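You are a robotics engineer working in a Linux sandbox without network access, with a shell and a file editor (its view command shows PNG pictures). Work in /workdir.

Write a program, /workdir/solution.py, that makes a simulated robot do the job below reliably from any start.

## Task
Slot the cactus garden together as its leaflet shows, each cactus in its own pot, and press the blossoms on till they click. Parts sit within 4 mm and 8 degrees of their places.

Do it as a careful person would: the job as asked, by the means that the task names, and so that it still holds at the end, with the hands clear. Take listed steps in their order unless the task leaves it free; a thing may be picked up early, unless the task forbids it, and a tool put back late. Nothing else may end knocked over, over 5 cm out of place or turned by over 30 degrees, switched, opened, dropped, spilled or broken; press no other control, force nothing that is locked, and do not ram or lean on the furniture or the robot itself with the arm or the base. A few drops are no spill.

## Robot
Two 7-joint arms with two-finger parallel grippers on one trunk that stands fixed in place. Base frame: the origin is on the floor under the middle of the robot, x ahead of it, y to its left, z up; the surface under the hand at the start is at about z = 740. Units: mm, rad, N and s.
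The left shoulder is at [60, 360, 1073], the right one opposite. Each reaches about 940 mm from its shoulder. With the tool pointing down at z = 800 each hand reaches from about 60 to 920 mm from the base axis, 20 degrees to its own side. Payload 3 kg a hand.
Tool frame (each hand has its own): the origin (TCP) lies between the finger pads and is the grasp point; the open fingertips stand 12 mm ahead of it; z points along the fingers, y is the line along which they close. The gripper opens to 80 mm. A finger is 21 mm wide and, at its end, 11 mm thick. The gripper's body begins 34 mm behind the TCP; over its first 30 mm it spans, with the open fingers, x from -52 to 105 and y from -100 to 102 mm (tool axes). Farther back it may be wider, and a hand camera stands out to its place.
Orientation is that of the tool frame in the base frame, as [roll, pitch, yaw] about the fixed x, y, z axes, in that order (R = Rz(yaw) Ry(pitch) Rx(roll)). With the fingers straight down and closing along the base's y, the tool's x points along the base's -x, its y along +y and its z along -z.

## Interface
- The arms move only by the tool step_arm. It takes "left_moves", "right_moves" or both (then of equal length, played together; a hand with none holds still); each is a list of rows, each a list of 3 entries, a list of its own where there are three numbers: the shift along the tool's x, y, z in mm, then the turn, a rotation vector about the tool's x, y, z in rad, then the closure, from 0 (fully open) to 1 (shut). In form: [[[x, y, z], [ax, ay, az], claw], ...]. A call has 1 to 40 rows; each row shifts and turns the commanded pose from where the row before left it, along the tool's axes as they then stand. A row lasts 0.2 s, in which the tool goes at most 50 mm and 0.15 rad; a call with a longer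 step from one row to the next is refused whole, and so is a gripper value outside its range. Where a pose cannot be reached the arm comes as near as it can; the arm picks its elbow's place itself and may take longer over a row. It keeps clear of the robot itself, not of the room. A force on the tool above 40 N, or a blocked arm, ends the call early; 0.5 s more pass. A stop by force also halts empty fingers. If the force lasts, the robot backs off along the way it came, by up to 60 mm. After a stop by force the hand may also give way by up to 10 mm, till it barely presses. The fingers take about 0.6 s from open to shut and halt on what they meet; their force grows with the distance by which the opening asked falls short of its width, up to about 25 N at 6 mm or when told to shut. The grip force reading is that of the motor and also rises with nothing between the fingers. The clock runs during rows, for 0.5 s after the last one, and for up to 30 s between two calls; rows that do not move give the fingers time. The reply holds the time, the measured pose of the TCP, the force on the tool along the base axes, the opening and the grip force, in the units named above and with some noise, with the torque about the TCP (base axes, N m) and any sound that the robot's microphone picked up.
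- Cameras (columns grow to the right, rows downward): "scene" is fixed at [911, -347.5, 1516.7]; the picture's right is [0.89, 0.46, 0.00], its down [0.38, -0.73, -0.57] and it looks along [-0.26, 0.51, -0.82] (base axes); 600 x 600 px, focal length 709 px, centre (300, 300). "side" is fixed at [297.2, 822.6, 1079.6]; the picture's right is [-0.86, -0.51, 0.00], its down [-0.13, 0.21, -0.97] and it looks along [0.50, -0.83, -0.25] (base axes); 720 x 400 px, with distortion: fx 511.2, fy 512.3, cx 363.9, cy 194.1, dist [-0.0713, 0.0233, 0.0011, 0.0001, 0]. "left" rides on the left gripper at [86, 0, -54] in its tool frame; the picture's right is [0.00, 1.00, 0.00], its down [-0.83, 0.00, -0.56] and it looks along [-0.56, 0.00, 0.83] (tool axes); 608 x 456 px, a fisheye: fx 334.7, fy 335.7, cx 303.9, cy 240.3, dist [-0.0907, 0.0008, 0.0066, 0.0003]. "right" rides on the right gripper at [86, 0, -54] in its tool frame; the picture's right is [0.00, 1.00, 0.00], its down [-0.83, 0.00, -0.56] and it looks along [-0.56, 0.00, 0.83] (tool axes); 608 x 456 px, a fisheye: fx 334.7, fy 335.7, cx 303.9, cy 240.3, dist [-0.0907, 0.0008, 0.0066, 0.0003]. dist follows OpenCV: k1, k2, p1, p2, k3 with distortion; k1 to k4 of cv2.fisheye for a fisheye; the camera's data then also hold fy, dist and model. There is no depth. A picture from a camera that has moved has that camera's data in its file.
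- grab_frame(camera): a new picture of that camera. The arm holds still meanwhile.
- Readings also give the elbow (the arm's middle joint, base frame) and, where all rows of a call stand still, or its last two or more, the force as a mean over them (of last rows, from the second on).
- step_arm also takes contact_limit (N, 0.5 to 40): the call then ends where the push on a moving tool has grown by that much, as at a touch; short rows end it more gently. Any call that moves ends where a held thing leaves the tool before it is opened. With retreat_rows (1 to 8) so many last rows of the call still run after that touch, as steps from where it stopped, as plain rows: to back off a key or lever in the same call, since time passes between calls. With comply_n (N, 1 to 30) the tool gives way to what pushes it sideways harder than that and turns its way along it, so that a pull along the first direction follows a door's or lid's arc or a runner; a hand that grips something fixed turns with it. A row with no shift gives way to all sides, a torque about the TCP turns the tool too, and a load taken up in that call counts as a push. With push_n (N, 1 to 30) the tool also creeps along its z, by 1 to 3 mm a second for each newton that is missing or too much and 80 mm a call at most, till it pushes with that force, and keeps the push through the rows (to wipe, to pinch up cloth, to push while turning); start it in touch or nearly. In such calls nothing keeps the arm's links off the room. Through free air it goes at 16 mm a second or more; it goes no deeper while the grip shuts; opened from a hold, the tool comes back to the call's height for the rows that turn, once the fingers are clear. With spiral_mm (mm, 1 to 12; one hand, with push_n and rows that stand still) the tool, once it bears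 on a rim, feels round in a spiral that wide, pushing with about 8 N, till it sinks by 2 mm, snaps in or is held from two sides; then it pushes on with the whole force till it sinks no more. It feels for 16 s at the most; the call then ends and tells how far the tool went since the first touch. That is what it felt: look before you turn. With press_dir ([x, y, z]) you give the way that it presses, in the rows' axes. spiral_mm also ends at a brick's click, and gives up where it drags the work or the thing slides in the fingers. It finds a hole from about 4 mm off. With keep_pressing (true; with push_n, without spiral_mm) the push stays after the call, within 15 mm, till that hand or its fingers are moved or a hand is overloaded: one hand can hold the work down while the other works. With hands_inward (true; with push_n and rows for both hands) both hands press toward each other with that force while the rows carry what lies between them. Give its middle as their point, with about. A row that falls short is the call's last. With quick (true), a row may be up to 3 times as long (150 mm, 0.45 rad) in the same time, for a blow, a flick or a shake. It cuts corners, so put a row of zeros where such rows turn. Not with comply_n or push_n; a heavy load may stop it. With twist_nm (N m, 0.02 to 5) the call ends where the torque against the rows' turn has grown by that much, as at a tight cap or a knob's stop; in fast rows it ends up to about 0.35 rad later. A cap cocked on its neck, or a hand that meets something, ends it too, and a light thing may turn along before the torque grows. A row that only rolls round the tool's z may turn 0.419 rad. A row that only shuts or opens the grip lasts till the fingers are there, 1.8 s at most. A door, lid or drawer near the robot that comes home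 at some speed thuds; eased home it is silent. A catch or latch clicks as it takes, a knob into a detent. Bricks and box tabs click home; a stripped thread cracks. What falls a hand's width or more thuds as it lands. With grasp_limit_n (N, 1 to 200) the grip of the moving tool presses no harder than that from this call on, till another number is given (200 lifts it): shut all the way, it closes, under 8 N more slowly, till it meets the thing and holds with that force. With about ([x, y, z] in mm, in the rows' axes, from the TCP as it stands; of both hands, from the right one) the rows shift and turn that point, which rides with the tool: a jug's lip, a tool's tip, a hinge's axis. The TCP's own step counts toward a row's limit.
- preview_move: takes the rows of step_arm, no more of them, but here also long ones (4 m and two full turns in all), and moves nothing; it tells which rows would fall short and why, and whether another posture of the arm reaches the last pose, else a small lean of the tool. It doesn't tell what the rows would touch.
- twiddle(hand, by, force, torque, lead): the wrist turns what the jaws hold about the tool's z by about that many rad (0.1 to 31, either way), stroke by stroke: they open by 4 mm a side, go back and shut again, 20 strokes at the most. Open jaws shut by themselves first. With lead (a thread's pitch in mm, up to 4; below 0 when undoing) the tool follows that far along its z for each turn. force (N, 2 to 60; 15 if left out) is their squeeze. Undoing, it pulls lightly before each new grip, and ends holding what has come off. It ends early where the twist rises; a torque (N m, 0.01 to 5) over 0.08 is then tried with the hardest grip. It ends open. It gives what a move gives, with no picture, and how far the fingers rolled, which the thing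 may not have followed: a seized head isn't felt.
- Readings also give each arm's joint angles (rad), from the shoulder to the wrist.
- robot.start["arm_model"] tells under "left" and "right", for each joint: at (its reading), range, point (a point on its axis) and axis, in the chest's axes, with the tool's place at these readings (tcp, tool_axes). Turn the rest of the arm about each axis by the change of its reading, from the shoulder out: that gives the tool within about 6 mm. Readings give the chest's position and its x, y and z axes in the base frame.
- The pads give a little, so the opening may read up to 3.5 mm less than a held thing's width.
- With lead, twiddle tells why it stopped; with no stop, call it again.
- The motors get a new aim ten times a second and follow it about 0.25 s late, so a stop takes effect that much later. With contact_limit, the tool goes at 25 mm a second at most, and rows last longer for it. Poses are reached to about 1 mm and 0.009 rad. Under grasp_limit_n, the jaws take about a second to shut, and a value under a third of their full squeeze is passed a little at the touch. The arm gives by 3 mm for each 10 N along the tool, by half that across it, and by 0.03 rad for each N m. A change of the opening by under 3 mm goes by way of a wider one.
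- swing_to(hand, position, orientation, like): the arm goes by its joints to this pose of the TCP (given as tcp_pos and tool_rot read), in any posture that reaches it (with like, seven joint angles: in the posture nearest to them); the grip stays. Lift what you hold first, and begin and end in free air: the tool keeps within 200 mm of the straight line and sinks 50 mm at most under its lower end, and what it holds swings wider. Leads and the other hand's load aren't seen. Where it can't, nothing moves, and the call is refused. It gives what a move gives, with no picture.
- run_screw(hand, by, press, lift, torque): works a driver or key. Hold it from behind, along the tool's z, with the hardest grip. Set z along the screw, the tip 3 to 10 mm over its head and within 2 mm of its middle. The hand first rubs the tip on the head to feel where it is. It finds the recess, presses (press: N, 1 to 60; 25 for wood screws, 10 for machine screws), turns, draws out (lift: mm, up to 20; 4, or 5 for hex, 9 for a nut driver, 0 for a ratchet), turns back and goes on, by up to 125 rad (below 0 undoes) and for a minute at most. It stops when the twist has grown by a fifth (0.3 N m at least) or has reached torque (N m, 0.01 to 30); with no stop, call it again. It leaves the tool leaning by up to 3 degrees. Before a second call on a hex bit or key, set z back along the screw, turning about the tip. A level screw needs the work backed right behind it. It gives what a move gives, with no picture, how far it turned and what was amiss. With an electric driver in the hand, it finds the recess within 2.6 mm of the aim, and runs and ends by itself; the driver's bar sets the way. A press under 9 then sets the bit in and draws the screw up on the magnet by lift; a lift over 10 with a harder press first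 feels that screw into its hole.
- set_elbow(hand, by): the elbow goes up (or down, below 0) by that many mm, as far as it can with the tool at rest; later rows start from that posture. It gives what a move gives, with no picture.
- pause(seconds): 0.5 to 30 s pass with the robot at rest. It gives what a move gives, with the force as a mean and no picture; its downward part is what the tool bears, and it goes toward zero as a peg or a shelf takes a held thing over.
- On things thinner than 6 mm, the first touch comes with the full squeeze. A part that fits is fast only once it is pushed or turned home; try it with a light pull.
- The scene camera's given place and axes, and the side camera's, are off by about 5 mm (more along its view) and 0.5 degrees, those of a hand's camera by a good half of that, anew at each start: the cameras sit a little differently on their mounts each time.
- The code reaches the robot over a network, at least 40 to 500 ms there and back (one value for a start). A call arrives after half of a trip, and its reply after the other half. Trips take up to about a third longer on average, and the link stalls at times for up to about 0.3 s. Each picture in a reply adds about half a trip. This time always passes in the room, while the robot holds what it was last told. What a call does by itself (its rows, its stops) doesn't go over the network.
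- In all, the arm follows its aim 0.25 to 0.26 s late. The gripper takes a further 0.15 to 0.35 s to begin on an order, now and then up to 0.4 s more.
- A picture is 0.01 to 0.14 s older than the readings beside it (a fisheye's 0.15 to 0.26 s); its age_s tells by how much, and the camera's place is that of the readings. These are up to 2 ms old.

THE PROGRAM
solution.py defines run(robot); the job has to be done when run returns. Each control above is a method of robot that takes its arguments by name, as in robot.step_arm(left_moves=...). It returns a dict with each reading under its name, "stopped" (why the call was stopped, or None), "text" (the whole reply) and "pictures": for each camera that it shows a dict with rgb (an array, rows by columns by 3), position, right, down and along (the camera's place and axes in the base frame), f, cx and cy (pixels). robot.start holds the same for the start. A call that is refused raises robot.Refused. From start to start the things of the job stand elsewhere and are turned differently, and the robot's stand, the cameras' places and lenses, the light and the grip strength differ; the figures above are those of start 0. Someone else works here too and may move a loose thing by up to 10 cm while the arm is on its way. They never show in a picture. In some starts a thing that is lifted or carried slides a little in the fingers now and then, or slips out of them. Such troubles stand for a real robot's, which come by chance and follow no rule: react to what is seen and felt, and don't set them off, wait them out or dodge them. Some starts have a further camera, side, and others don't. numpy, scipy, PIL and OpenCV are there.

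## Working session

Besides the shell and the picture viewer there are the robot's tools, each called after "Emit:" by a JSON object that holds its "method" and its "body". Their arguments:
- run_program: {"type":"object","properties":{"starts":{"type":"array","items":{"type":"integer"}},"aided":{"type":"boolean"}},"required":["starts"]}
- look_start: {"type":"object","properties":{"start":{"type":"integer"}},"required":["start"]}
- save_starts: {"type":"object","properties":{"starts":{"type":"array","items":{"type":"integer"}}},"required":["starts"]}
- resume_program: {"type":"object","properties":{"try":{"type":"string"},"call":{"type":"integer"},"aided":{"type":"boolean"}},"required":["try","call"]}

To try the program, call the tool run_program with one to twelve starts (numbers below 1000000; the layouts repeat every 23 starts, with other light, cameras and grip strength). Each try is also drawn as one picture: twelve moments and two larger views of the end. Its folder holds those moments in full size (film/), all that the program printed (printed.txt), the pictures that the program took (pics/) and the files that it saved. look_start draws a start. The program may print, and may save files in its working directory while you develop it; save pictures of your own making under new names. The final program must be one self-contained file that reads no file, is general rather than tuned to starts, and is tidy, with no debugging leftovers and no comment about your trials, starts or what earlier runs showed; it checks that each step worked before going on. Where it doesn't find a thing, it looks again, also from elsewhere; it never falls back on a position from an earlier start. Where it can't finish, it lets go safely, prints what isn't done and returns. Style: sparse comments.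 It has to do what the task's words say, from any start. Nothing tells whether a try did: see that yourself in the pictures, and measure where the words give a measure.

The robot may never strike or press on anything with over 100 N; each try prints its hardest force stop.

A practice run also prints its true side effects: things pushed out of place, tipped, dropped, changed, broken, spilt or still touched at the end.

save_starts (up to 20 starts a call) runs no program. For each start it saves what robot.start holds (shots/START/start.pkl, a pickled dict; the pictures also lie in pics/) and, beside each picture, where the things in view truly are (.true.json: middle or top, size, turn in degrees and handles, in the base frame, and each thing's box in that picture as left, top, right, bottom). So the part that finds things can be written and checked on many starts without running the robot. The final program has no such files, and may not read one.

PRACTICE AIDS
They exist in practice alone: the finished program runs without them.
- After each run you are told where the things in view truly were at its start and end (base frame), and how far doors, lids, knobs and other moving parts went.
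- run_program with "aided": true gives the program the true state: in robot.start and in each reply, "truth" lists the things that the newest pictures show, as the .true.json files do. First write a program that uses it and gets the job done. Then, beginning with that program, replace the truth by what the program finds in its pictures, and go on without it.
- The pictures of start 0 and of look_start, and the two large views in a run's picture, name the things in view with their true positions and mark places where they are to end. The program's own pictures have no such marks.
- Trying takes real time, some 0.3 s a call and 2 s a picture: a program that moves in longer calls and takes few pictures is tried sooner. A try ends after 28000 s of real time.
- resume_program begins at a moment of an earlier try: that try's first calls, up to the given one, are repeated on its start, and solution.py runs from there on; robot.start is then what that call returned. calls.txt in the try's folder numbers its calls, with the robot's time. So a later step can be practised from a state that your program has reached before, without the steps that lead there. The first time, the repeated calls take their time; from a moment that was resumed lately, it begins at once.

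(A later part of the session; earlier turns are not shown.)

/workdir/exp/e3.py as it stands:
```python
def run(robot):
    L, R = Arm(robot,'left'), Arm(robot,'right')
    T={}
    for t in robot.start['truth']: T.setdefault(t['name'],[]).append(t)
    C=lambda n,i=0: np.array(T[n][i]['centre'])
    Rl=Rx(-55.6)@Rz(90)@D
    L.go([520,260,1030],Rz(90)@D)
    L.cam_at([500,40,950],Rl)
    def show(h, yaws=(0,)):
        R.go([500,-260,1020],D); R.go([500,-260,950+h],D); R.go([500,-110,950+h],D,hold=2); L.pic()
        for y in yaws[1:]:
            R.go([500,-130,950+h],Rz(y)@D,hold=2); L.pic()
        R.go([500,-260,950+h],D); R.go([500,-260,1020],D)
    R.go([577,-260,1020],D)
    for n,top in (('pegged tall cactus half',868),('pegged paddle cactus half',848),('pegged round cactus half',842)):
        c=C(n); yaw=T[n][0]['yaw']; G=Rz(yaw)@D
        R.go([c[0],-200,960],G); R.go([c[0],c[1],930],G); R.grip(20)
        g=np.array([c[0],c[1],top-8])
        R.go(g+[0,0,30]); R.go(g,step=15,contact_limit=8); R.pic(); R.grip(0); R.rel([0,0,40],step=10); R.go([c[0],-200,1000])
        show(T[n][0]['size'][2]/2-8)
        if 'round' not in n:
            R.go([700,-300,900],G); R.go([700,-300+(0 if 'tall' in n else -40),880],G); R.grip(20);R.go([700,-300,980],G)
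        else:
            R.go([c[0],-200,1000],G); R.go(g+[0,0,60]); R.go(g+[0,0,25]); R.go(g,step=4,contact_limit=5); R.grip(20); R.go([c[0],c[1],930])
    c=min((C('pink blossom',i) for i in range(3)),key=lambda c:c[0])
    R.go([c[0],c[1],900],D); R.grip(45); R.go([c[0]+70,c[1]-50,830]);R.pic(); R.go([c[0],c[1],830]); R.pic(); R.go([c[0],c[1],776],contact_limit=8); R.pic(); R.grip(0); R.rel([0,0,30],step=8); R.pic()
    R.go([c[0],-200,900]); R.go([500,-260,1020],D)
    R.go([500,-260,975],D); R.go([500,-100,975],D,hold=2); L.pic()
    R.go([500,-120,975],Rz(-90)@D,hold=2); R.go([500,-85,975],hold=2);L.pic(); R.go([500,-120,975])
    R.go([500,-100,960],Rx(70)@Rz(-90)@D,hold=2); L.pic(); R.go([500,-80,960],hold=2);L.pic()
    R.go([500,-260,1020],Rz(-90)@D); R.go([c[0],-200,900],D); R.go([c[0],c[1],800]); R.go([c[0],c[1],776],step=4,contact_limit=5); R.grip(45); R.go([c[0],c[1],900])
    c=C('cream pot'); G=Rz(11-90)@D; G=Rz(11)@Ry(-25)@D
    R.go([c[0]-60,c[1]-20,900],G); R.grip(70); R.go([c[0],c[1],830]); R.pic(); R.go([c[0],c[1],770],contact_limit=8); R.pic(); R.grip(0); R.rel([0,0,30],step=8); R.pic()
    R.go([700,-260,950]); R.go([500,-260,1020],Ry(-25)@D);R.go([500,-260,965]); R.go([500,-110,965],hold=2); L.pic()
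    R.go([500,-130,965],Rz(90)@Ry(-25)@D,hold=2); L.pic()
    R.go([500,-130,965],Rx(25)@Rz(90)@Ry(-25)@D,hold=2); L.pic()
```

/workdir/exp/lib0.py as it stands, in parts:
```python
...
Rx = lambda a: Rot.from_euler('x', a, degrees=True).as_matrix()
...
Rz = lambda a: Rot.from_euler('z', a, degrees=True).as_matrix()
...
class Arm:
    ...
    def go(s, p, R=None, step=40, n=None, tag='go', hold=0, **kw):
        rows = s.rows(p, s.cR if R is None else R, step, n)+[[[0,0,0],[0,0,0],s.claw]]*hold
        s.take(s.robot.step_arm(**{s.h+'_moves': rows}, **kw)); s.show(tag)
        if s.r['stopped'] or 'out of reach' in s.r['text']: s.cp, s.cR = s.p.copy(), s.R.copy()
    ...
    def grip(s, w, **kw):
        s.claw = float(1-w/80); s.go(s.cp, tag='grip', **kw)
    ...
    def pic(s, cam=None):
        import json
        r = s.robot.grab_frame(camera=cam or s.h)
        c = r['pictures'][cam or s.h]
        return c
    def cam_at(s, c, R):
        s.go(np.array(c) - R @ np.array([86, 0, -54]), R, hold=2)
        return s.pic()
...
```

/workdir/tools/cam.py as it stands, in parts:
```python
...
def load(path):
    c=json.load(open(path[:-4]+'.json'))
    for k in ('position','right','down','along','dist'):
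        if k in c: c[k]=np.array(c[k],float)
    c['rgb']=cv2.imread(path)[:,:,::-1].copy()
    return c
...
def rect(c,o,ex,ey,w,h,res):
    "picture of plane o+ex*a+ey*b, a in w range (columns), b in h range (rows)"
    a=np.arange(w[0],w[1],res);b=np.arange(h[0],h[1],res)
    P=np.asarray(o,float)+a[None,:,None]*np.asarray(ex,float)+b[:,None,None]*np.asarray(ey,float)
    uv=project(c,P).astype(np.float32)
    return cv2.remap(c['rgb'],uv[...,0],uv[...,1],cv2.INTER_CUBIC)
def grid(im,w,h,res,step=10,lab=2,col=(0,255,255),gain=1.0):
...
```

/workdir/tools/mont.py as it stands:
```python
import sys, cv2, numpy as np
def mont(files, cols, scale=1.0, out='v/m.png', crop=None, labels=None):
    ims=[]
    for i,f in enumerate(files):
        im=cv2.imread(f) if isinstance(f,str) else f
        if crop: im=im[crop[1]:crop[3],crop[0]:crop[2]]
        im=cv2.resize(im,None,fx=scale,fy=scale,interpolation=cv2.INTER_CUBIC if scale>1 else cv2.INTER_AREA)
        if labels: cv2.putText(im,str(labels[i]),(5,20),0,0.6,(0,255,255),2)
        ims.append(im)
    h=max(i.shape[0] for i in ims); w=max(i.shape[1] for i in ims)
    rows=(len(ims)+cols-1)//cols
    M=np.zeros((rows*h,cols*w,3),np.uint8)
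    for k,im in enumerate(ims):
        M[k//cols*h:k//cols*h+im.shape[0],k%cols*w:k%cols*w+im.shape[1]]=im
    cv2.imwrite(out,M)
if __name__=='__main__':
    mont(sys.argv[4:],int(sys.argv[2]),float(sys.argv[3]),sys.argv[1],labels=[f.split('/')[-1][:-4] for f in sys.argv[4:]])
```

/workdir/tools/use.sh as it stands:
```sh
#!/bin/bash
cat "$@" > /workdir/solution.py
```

View /workdir/v/a.png

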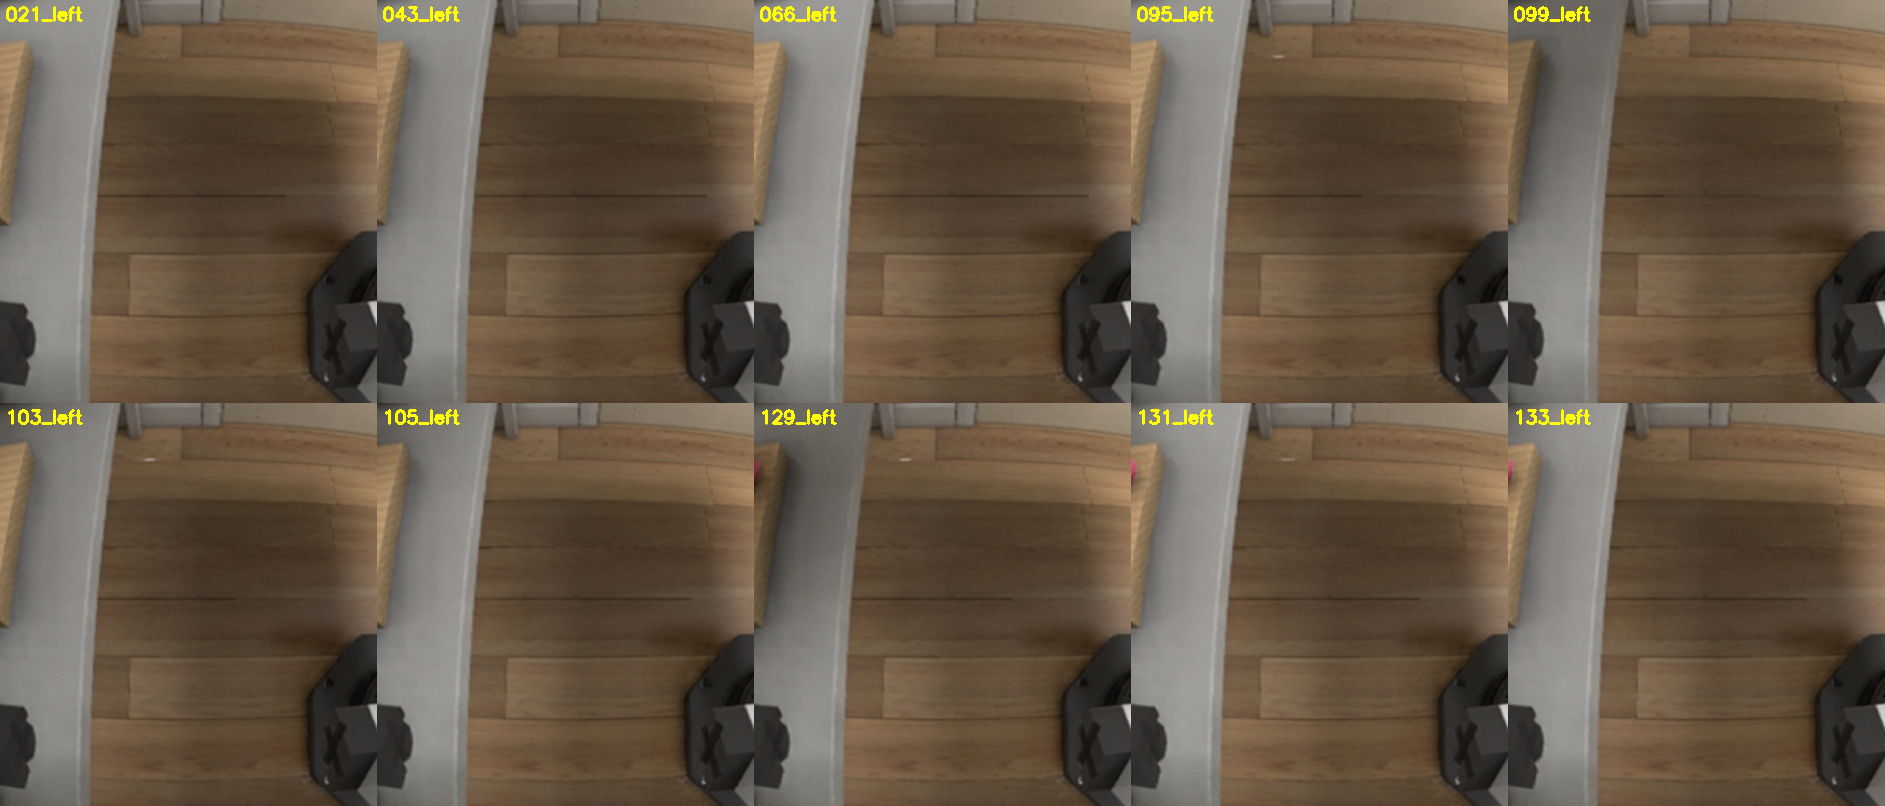

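View /workdir/v/b.png

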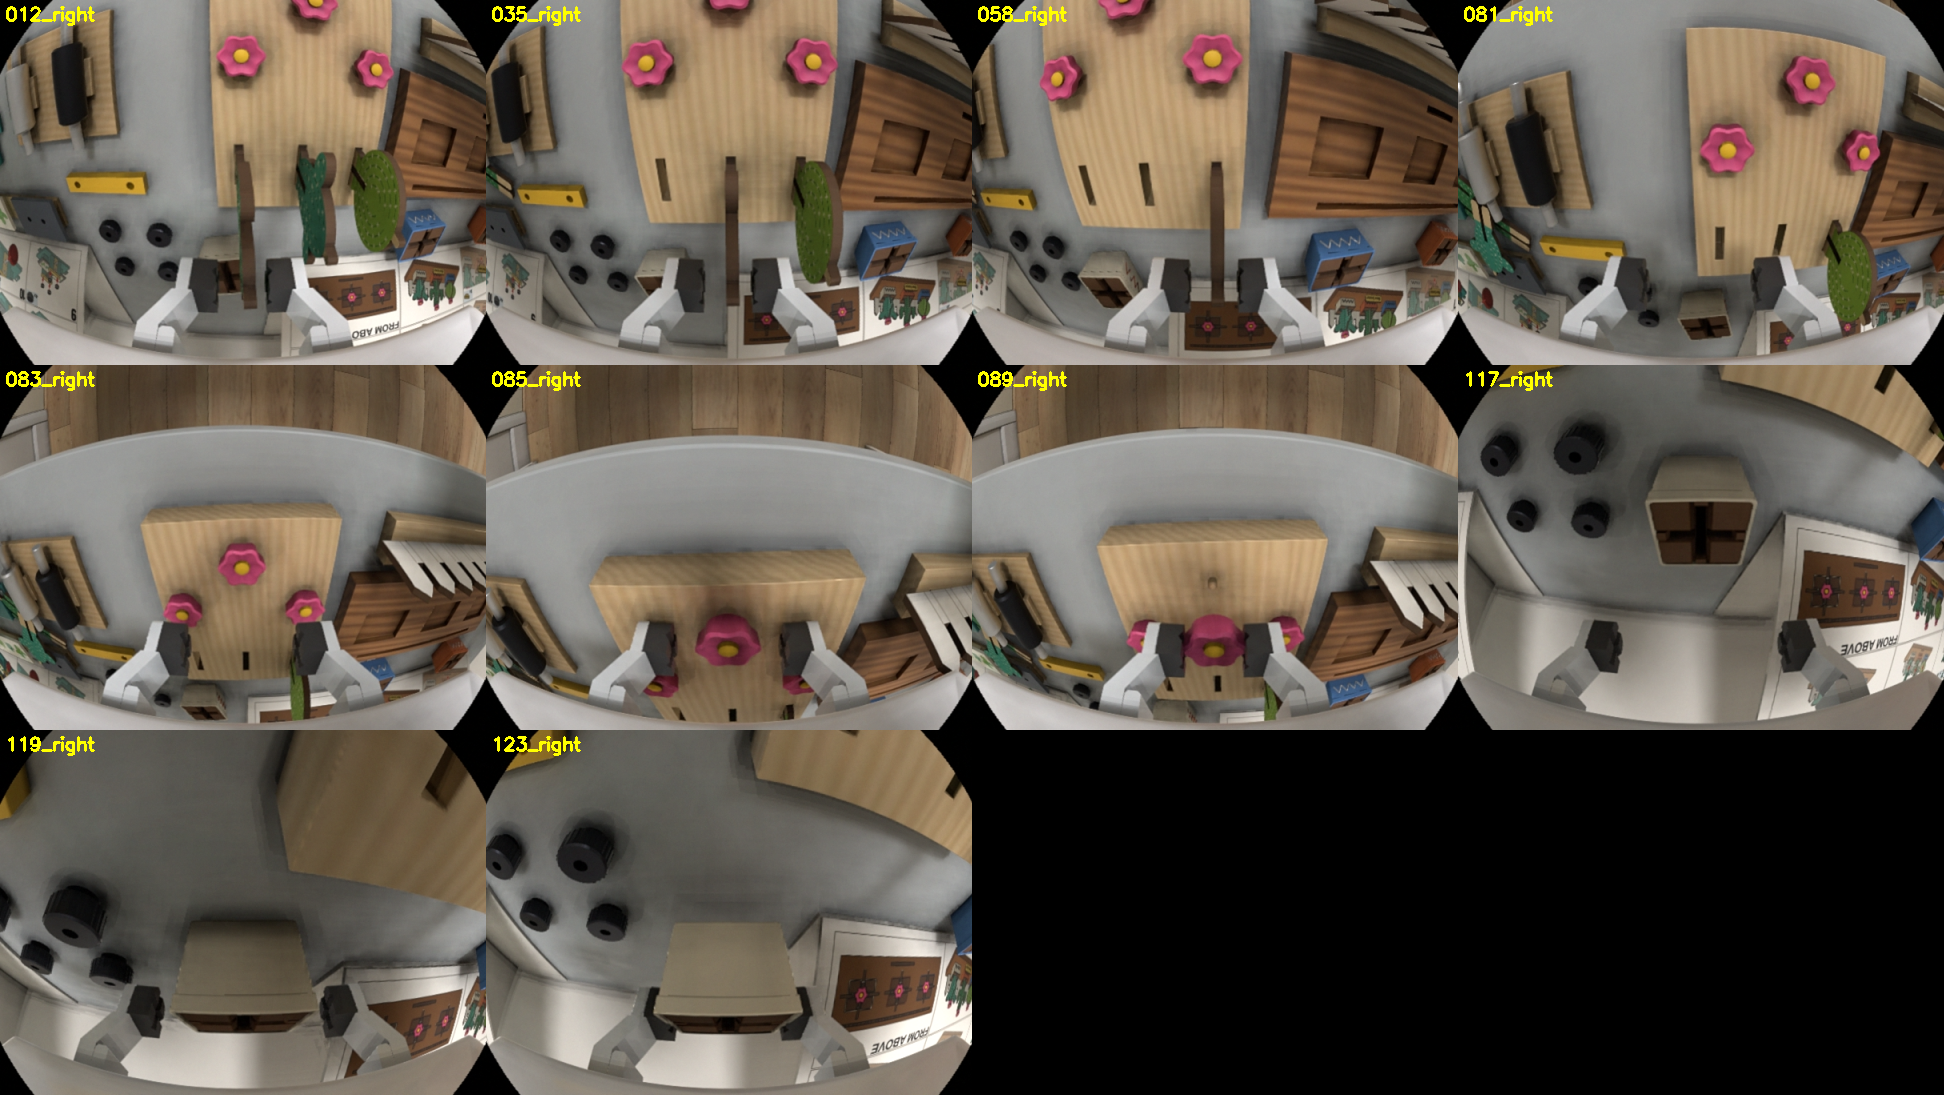

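```bash
cd /workdir; python3 - <<'E'
s=open('exp/e3.py').read()
s=s.replace("Rl=Rx(-55.6)@Rz(90)@D","Rl=Rx(-55.6)@Rz(-90)@D").replace("L.go([520,260,1030],Rz(90)@D)","L.go([480,260,1030],Rz(-90)@D)").replace("L.cam_at([500,40,950],Rl)","L.cam_at([500,90,950],Rl)")
s=s.replace("R.go([c[0],-200,1000],G); R.go(g+[0,0,60]); R.go(g+[0,0,25]); R.go(g,step=4,contact_limit=5); R.grip(20); R.go([c[0],c[1],930])","R.go([700,-300,900],G); R.go([640,-300,880],G); R.grip(20);R.go([700,-300,980],G)")
s=s.replace("; R.pic()","").replace(";R.pic()","")
s=s.replace("R.go([500,-260,975],D); R.go([500,-100,975],D,hold=2); L.pic()","R.go([500,-260,935],D); R.go([500,-100,935],D,hold=2); L.pic()")
s=s.replace("R.go([500,-120,975],Rz(-90)@D,hold=2); R.go([500,-85,975],hold=2);L.pic(); R.go([500,-120,975])","R.go([500,-130,935],Rz(90)@D,hold=2); R.go([500,-50,935],hold=2);L.pic(); R.go([500,-120,935])")
s=s.replace("R.go([500,-100,960],Rx(70)@Rz(-90)@D,hold=2); L.pic(); R.go([500,-80,960],hold=2);L.pic()","R.go([500,-100,945],Rx(70)@Rz(90)@D,hold=2); L.pic(); R.go([500,-30,940],hold=2);L.pic(); R.go([500,-10,935],hold=2);L.pic(); R.go([500,-100,945])")
s=s.replace("R.go([500,-260,1020],Rz(-90)@D); R.go([c[0],-200,900],D); R.go([c[0],c[1],800]); R.go([c[0],c[1],776],step=4,contact_limit=5); R.grip(45); R.go([c[0],c[1],900])","R.go([500,-260,1020],Rz(90)@D); R.go([c[0],-200,900],D); R.go([c[0],-200,800]); R.grip(45); R.go([c[0],-200,900])")
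s=s.replace("R.go([500,-130,965],Rx(25)","R.go([500,-70,965],hold=2); L.pic(); R.go([500,-130,965],Rx(25)")
open('exp/e3.py','w').write(s)
E
tools/use.sh exp/lib0.py exp/e3.py
```

```text
(no output)
```

Emit:
{"method": "run_program", "body": {"starts": [0], "aided": true}}

```text
start 0: the program ran to its end; ended at 145 s after 103 calls; force stops 0; side effects: cg pot cream is still touched; picture: runs/008_start0/film.png
truly, at the start (base frame, mm): garden base middle [705.0, 135.0, 748.0], turned -90.0 degrees; picket fence middle [616.0, 134.0, 780.0], turned -90.0 degrees; yellow sign middle [590.0, 358.0, 768.0], turned -80.0 degrees; blue pot middle [807.0, 73.0, 756.0], turned -85.0 degrees; broad round cactus half middle [638.0, 367.0, 789.0], turned -80.0 degrees; pegged round cactus half middle [730.0, -37.0, 793.0], turned 2.0 degrees; orange pot middle [804.0, 232.0, 756.0], turned -100.0 degrees; broad tall cactus half middle [766.0, 389.0, 801.0], turned -80.0 degrees; pegged tall cactus half middle [733.0, -118.0, 806.0], turned 2.0 degrees; cream pot middle [843.0, -128.0, 756.0], turned 11.0 degrees; broad paddle cactus half middle [702.0, 378.0, 793.0], turned -80.0 degrees; pegged paddle cactus half middle [732.0, -79.0, 796.0], turned 2.0 degrees; pink blossom middle [655.0, -41.0, 769.0], turned 2.0 degrees; pink blossom middle [658.0, -121.0, 769.0], turned 2.0 degrees; pink blossom middle [620.0, -83.0, 769.0], turned 2.0 degrees; fence block middle [616.0, 134.0, 748.0], turned -90.0 degrees
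truly, at the end (base frame, mm): garden base middle [705.0, 135.0, 748.0], turned -90.0 degrees; picket fence middle [615.0, 135.0, 780.0], turned -90.0 degrees; yellow sign middle [590.0, 358.0, 768.0], turned -80.0 degrees; blue pot middle [807.0, 73.0, 756.0], turned -85.0 degrees; broad round cactus half middle [638.0, 367.0, 789.0], turned -80.0 degrees; pegged round cactus half middle [632.0, -353.0, 759.0], turned 3.0 degrees; orange pot middle [804.0, 232.0, 756.0], turned -100.0 degrees; broad tall cactus half middle [766.0, 389.0, 801.0], turned -80.0 degrees; pegged tall cactus half middle [705.0, -346.0, 761.0], turned -29.0 degrees; cream pot middle [501.0, -123.0, 954.0], turned 90.0 degrees; broad paddle cactus half middle [702.0, 378.0, 793.0], turned -80.0 degrees; pegged paddle cactus half middle [780.0, -380.0, 764.0], turned -131.0 degrees; pink blossom middle [655.0, -41.0, 769.0], turned 2.0 degrees; pink blossom middle [658.0, -121.0, 769.0], turned 2.0 degrees; pink blossom middle [620.0, -198.0, 747.0], turned 2.0 degrees; slotted block middle [682.0, -80.0, 753.0], turned -88.0 degrees
4 -0.5] tq [-0.02, -0.01, 0.01] w 23.9 25.1  [] 
go right t 117.1 p [ 621.1 -199.9  900.5] err [1.1 0.1 0.5] rerr [1.59 3.   0.59] f [-1.4 -0.5 -0.4] tq [0.02, 0.0, 0.01] w 23.9 25.3  [] 
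go right t 118.3 p [ 619.8 -199.2  800.2] err [-0.2  0.8  0.2] rerr [2.59 2.   1.59] f [-1.2  0.2  0. ] tq [-0.01, -0.01, -0.01] w 23.9 25.2  [] 
grip right t 119.5 p [ 621.1 -198.8  800.6] err [1.1 1.2 0.6] rerr [2.59 2.   1.59] f [-0.3 -0.2  0.1] tq [0.03, -0.03, -0.01] w 45.0 0.0  [] 
go right t 120.8 p [ 619.3 -197.1  900.8] err [-0.7  2.9  0.8] rerr [2.59 2.   1.59] f [ 0.2 -0.1 -0.3] tq [-0.02, 0.03, 0.01] w 45.0 0.0  [] 
go right t 122.4 p [ 782.8 -148.3  900.3] err [-0.2 -0.3  0.3] rerr [ 2.15 10.93 -3.47] f [-0.8 -0.9  1.1] tq [0.0, 0.0, -0.02] w 45.0 0.0  [] 
grip right t 123.6 p [ 782.4 -147.8  900.6] err [-0.6  0.2  0.6] rerr [-0.08  2.36 -4.22] f [ 0.  -1.   0.5] tq [-0.01, 0.0, -0.03] w 69.8 0.1  [] 
go right t 124.8 p [ 841.7 -127.6  830. ] err [-1.3  0.4  0. ] rerr [ 0.6   4.53 -3.72] f [0.1 0.2 0.8] tq [0.0, 0.01, 0.02] w 69.8 0.0  [] 
go right t 127.9 p [ 843.  -126.7  769.4] err [ 0.   1.3 -0.6] rerr [-0.08  2.36 -4.22] f [ 1.  -0.2 -0.4] tq [0.01, -0.01, -0.01] w 69.8 0.1  [] 
grip right t 129.6 p [ 843.1 -127.   769.5] err [ 0.1  1.  -0.5] rerr [-0.08  2.36 -4.22] f [0.  0.7 1.3] tq [-0.01, -0.03, 0.01] w 43.8 25.0  [] 
go right t 131.0 p [ 843.2 -126.7  799.5] err [ 0.2  1.3 -0.5] rerr [-0.08  2.36 -4.22] f [ 0.2  0.7 -1.9] tq [0.05, -0.04, 0.04] w 43.8 24.4  [] 
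go right t 133.0 p [ 701.7 -259.2  947.5] err [ 1.7  0.8 -2.5] rerr [ 0.98  2.56 -3.72] f [ 0.2 -0.7 -0.7] tq [0.0, -0.01, 0.01] w 43.8 24.9  [] 
go right t 135.4 p [ 500.5 -259.  1018.8] err [ 0.5  1.  -1.2] rerr [4.17 2.33 0.34] f [ 0.5  0.8 -0.5] tq [-0.03, 0.01, 0.02] w 43.8 24.8  [] 
go right t 136.4 p [ 500.8 -258.6  964.5] err [ 0.8  1.4 -0.5] rerr [5.07 2.33 0.76] f [-0.3  0.3 -0.5] tq [-0.01, -0.02, -0.01] w 43.8 25.3  [] 
go right t 138.1 p [ 503.6 -113.3  963. ] err [ 3.6 -3.3 -2. ] rerr [9.61 6.34 5.04] f [  2.5 -15.   -0.3] tq [0.4, 0.07, 0.37] w 43.8 25.0  [] 
go right t 141.8 p [ 501.  -127.9  965.6] err [1.  2.1 0.6] rerr [ 5.68  4.14 -5.25] f [ 0.2  0.4 -0.5] tq [0.01, 0.01, 0.0] w 43.8 24.9  [] 
go right t 143.3 p [502.4 -67.  966.5] err [2.4 3.  1.5] rerr [ 5.68  4.14 -5.25] f [ 0.3  0.  -0.3] tq [0.0, -0.03, 0.01] w 43.8 25.1  [] 
go right t 145.2 p [ 501.1 -126.3  965.6] err [1.1 3.7 0.6] rerr [ 5.35  4.21 -0.14] f [ 0.2 -0.2 -0.5] tq [0.0, 0.02, -0.04] w 43.8 24.8  []
```

```bash
cd /workdir; d=$(ls -d runs/* | tail -1); echo $d; grep -n "stopped in\|reach" $d/printed.txt | cut -c1-90,150-330;  python3 - <<'E'
import sys,glob; sys.path.insert(0,'tools')
from mont import mont
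import cv2,numpy as np
d=sorted(glob.glob('runs/*'))[-1]
fs=sorted(glob.glob(d+'/pics/*_left.png'))[2:]
G=lambda f:np.clip(cv2.imread(f)*1.6,0,255).astype(np.uint8)
mont([G(f) for f in fs],6,1.3,'v/a.png',crop=(185,110,425,370),labels=[f[-12:-4] for f in fs])
E
```

```text
runs/008_start0
42:go right t 63.9 p [730.6 -37.7 845.1] err [ 0.6 -0.7 11.1] rerr [-1.45 -4.05 -0.32] f [hand out of reach, approached as far as the arm can: row 3 (row 3: the arm would meet the other arm; short by 10.0 mm and 0.0 rad)'] 
```

View /workdir/v/a.png

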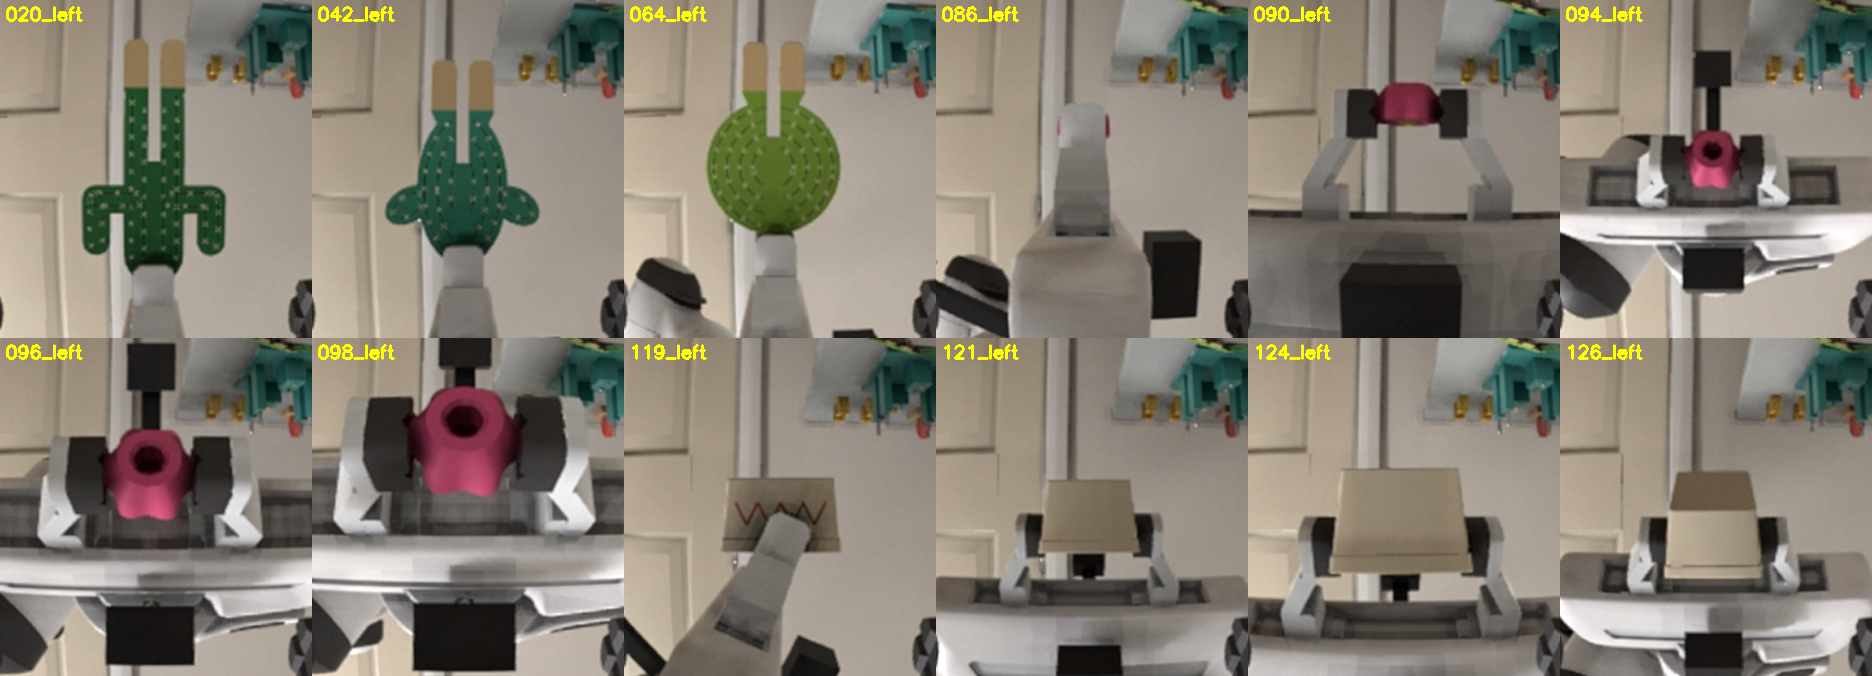

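```bash
cd /workdir; grep -n "go left" runs/006_start0/printed.txt | grep -E "p \[ ?(49|50|51)" | cut -c1-100 | head -12; python3 - <<'E'
import sys,glob; sys.path.insert(0,'tools')
from cam import *
from mont import mont
def find(c,y,tabw):
    # locate tan tab: returns origin of tab bottom centre, roll and scale
    res=0.2;w=(-70,70);h=(-100,60)
    im=rect(c,[500,y,950],[1,0,0],[0,0,-1],w,(-60,100),res).astype(float)
    r,g,b=im[...,0],im[...,1],im[...,2]
    m=((r-b)/(r+b+1)>0.2)&(r>g)&(r>60)
    m=cv2.morphologyEx(m.astype(np.uint8),cv2.MORPH_OPEN,np.ones((9,9)))
    m=cv2.morphologyEx(m,cv2.MORPH_CLOSE,np.ones((1,45)))
    n,lab,st,ce=cv2.connectedComponentsWithStats(m)
    k=min(range(1,n),key=lambda i:abs(st[i,4]*res*res-tabw*23)+abs(ce[i,0]*res-70)*10)
    (cx,cy),(a,b_),ang=cv2.minAreaRect(np.argwhere(lab==k)[:,::-1].astype(np.float32))
    if ang>45: ang-=90;a,b_=b_,a
    print('tab',a*res,b_*res,ang)
    an=np.radians(ang); ex=np.array([np.cos(an),0,-np.sin(an)]); ez=np.array([np.sin(an),0,np.cos(an)])
    o=np.array([500+cx*res-70,y,950-(cy*res-60)])-ez*b_*res/2
    return o,ex,ez
ims=[]
for f,y,tw in [('006_start0/pics/036_right',-14,40),('006_start0/pics/058_right',-14,40),('006_start0/pics/080_right',-14,40),('008_start0/pics/020_left',-110,30),('008_start0/pics/042_left',-110,30),('008_start0/pics/064_left',-110,30)]:
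    c=load('runs/'+f+'.png'); o,ex,ez=find(c,y,tw)
    w=(-45,45);h=(-130,8);res=0.14
    ims.append(grid(rect(c,o,ex,-ez,w,h,res),w,h,res,step=5,gain=2))
mont(ims[:3],3,1,'v/a.png');mont(ims[3:],3,1,'v/b.png')
E
```

```text
19:go left t 33.5 p [ 519.9   10.9 1007.8] err [19.9 30.9 -2.2] rerr [-45.45  16.4  -17.22] f [ 0.4 
20:go left t 34.7 p [ 512.9   -6.3 1000.7] err [12.9 13.7  5.2] rerr [-84.74   6.32  39.91] f [14.3 
21:go left t 35.6 p [ 511.9   -4.5 1008.7] err [11.9 15.5 -1.3] rerr [-45.87  10.89  48.86] f [16.2 
34:go left t 56.8 p [ 504.6   -3.7 1005.7] err [ 4.6 16.3 -4.3] rerr [-32.64  13.89   6.82] f [-0.1 
35:go left t 58.1 p [506.4 -16.6 996.3] err [6.4 3.4 9.3] rerr [-76.47 -15.59  15.01] f [ 1.6 14.9 1
36:go left t 59.0 p [ 504.5  -13.8 1009.6] err [ 4.5  6.2 -0.4] rerr [-19.56  -3.19  19.56] f [ 3.9 
49:go left t 84.2 p [ 501.8  -13.2 1010.2] err [1.8 6.8 0.2] rerr [-20.61   6.95   4.66] f [ 0.1 18.
50:go left t 85.4 p [504.9 -17.3 992.3] err [4.9 2.7 9.3] rerr [-90.62 -12.78  -5.18] f [-3.6 16.6 1
51:go left t 86.3 p [ 502.5  -14.5 1007.3] err [ 2.5  5.5 -2.7] rerr [-20.64  13.93   6.74] f [ 0.7 
64:go left t 106.0 p [ 504.4  -13.1 1009.6] err [ 4.4  6.9 -0.4] rerr [-18.59  12.    -0.3 ] f [-1.6
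65:go left t 107.2 p [507.  -16.4 980.1] err [ 7.   3.6 26.6] rerr [-96.57  -6.31   6.3 ] f [-0.1  0
66:go left t 108.1 p [ 501.7  -19.3 1009.9] err [ 1.7  0.7 -0.1] rerr [11.59  0.99 -1.6 ] f [0.  3.1
tab 37.4 23.400000000000002 0.0
tab 39.37916870117188 23.743040466308596 -0.9093780517578125
tab 40.19999389648438 25.199996948242188 0.0
tab 27.39052734375 22.83924255371094 -0.5787200927734375
tab 27.400000000000002 22.6 0.0
tab 27.8 23.400000000000002 0.0
```

View /workdir/v/a.png

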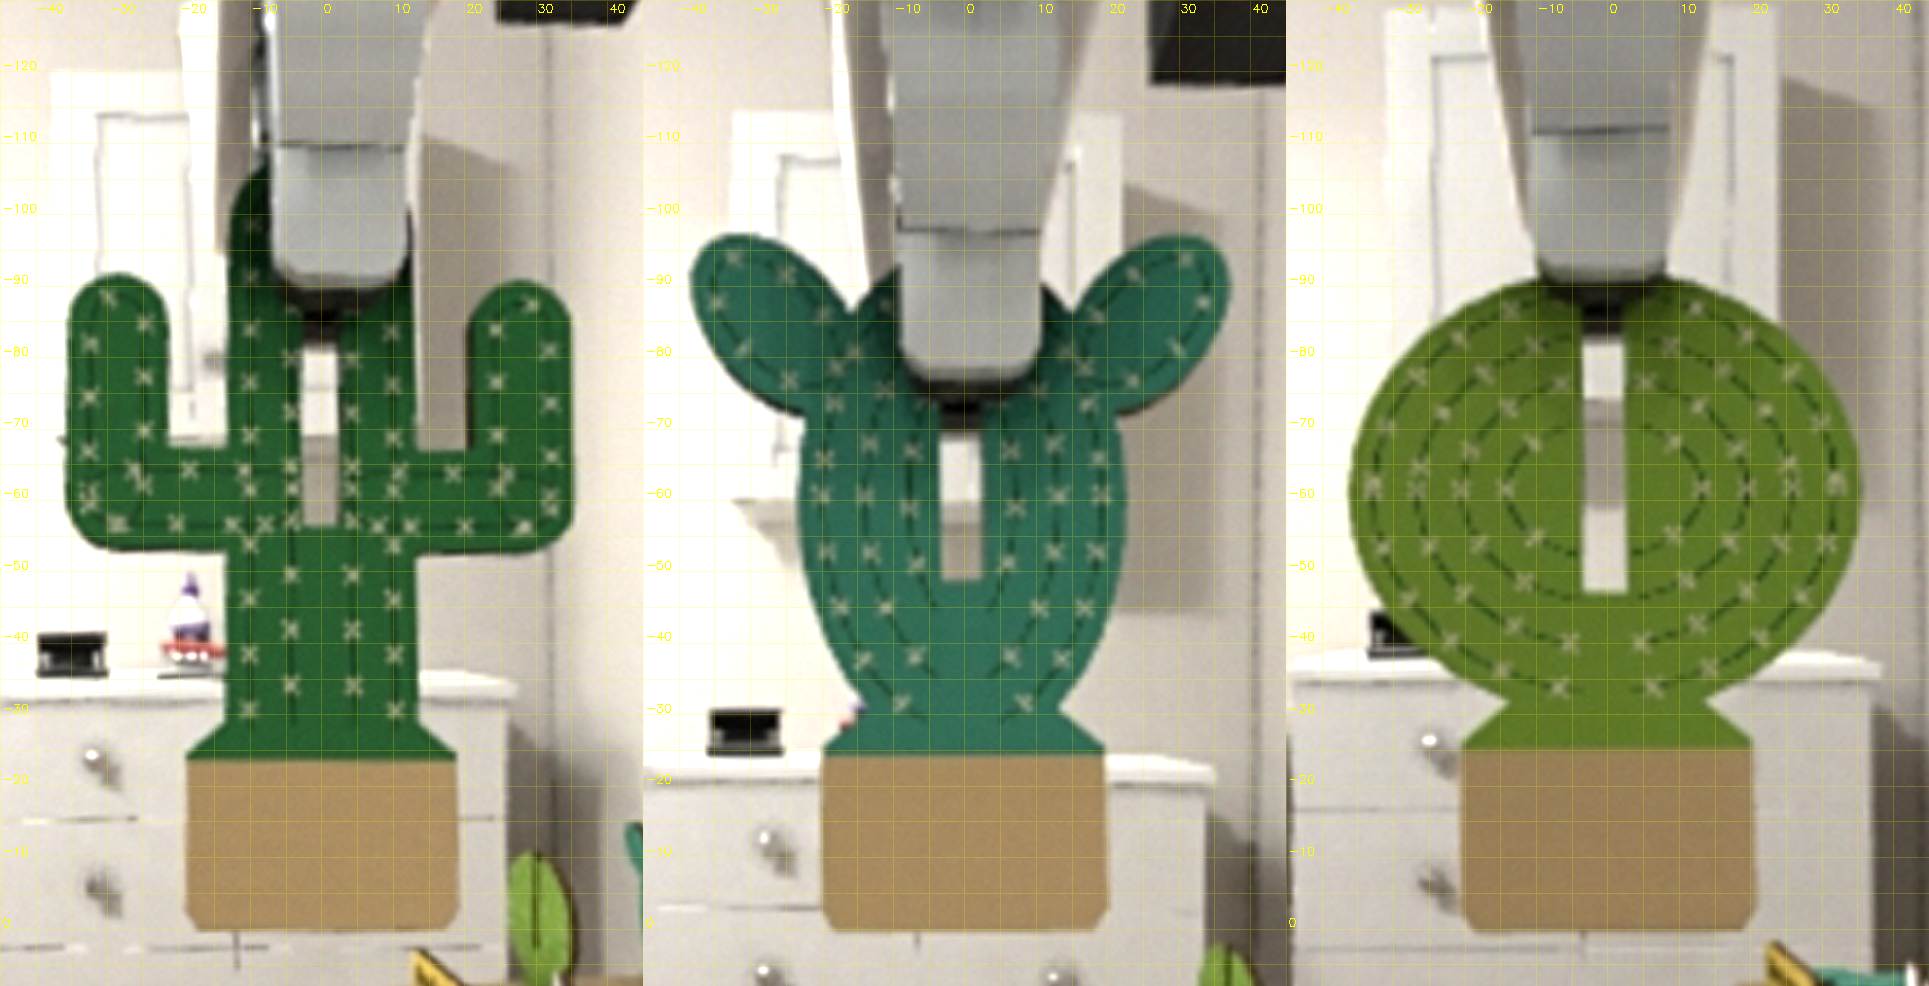

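View /workdir/v/b.png

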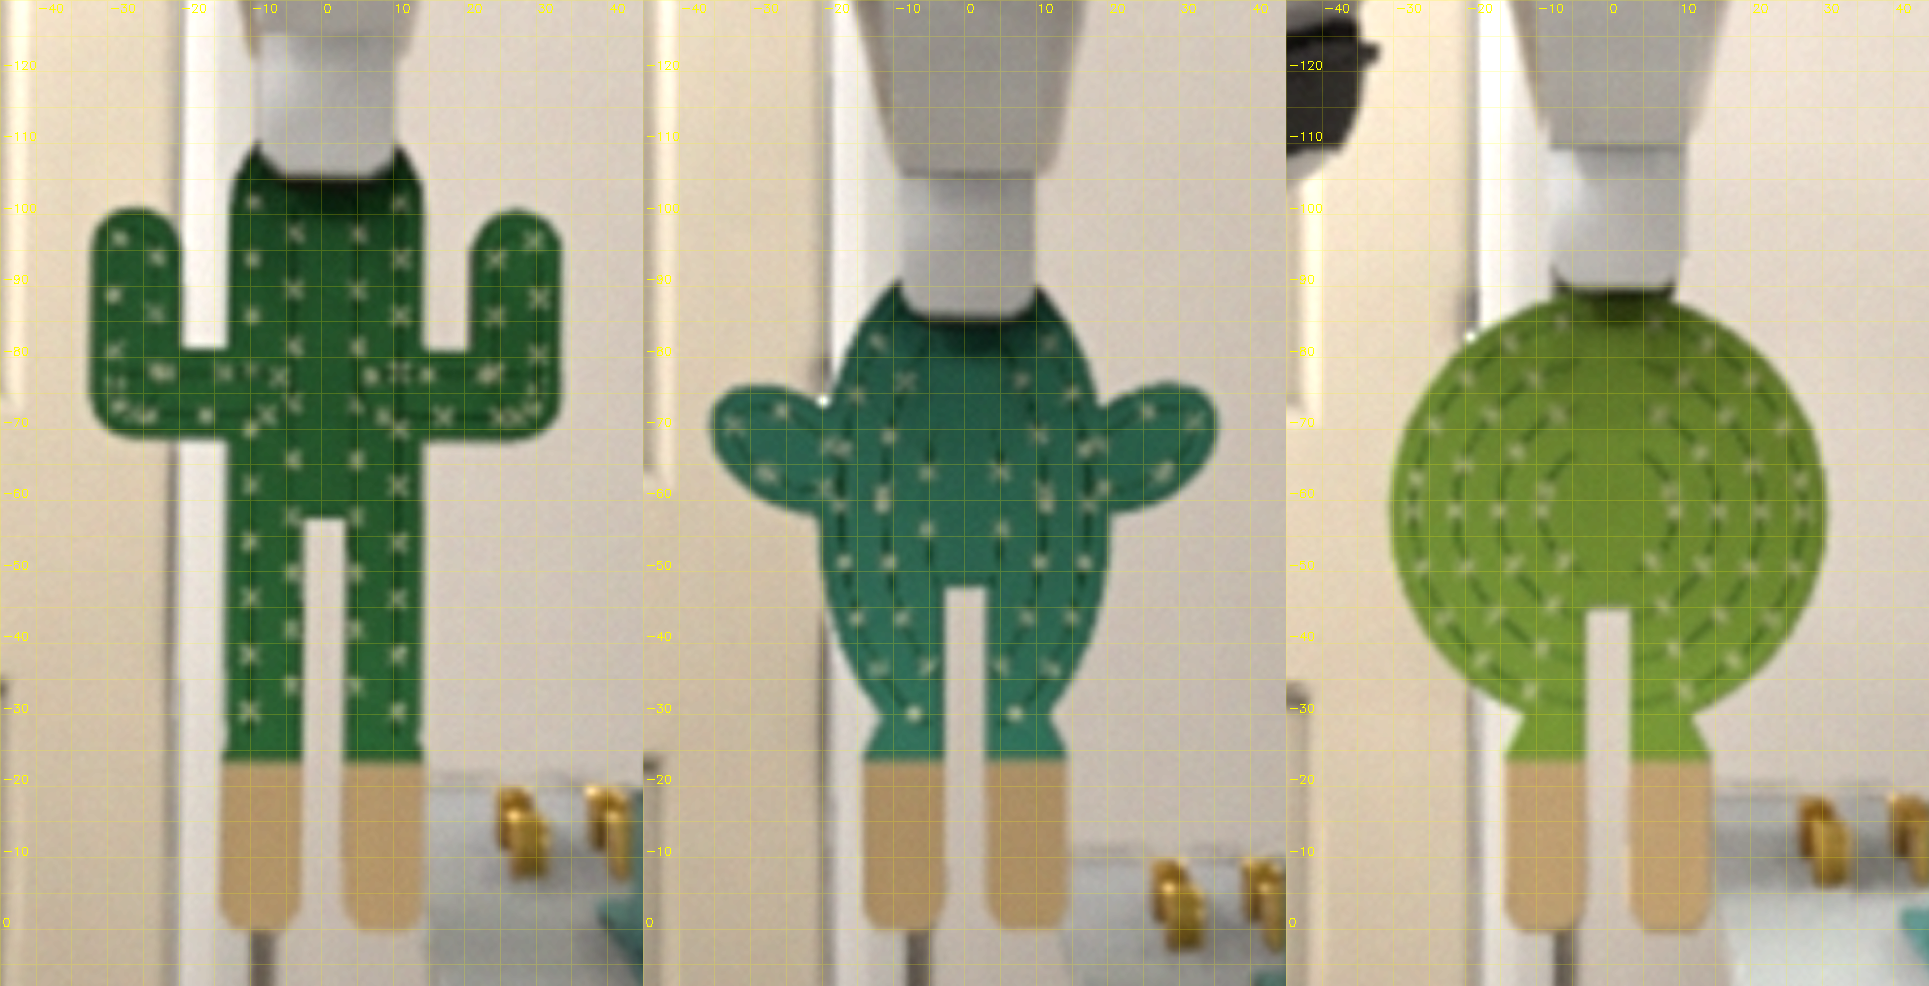

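```bash
cd /workdir; python3 - <<'E'
import sys,glob; sys.path.insert(0,'tools')
from cam import *
from mont import mont
def G(f,o,ex,ey,w,h,res,step=5,gain=2,lab=2): return grid(rect(load('runs/'+f+'.png'),o,ex,ey,w,h,res),w,h,res,step=step,gain=gain,lab=lab)
a=G('006_start0/pics/123_right',[502,27.5,950],[1,0,0],[0,0,-1],(-135,135),(-45,45),0.145)
b=G('008_start0/pics/119_left',[503,-90,950],[1,0,0],[0,0,-1],(-35,35),(-28,22),0.15)
c=G('008_start0/pics/124_left',[501,-42,950],[1,0,0],[0,0,-1],(-35,35),(-28,22),0.15)
d=G('008_start0/pics/090_left',[500,-50,930],[1,0,0],[0,0,-1],(-35,35),(-28,22),0.15)
e=G('007_start0/pics/081_right',[658,-121,775],[0,1,0],[1,0,0],(-20,20),(-16,16),0.09)
s=G('003_start0/pics/019_left',[587.5,358,768],[-0.174,0.985,0],[0,0,-1],(-45,45),(-22,18),0.13)
p=G('003_start0/pics/003_left',[730,-35,793],[1,0.035,0],[0,0,-1],(-40,40),(-58,-18),0.13)
p2=G('003_start0/pics/003_left',[732,-77,793],[1,0.035,0],[0,0,-1],(-30,30),(-62,-22),0.13)
W=a.shape[1]
def row(*ims):
    h=max(i.shape[0] for i in ims); r=np.hstack([np.pad(i,((0,h-i.shape[0]),(0,0),(0,0))) for i in ims]); return np.pad(r,((0,0),(0,max(0,W-r.shape[1])),(0,0)))[:,:W]
cv2.imwrite('v/a.png',np.vstack([a,row(b,c,d,e),row(s,p,p2)]))
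E
```

```text
(no output)
```

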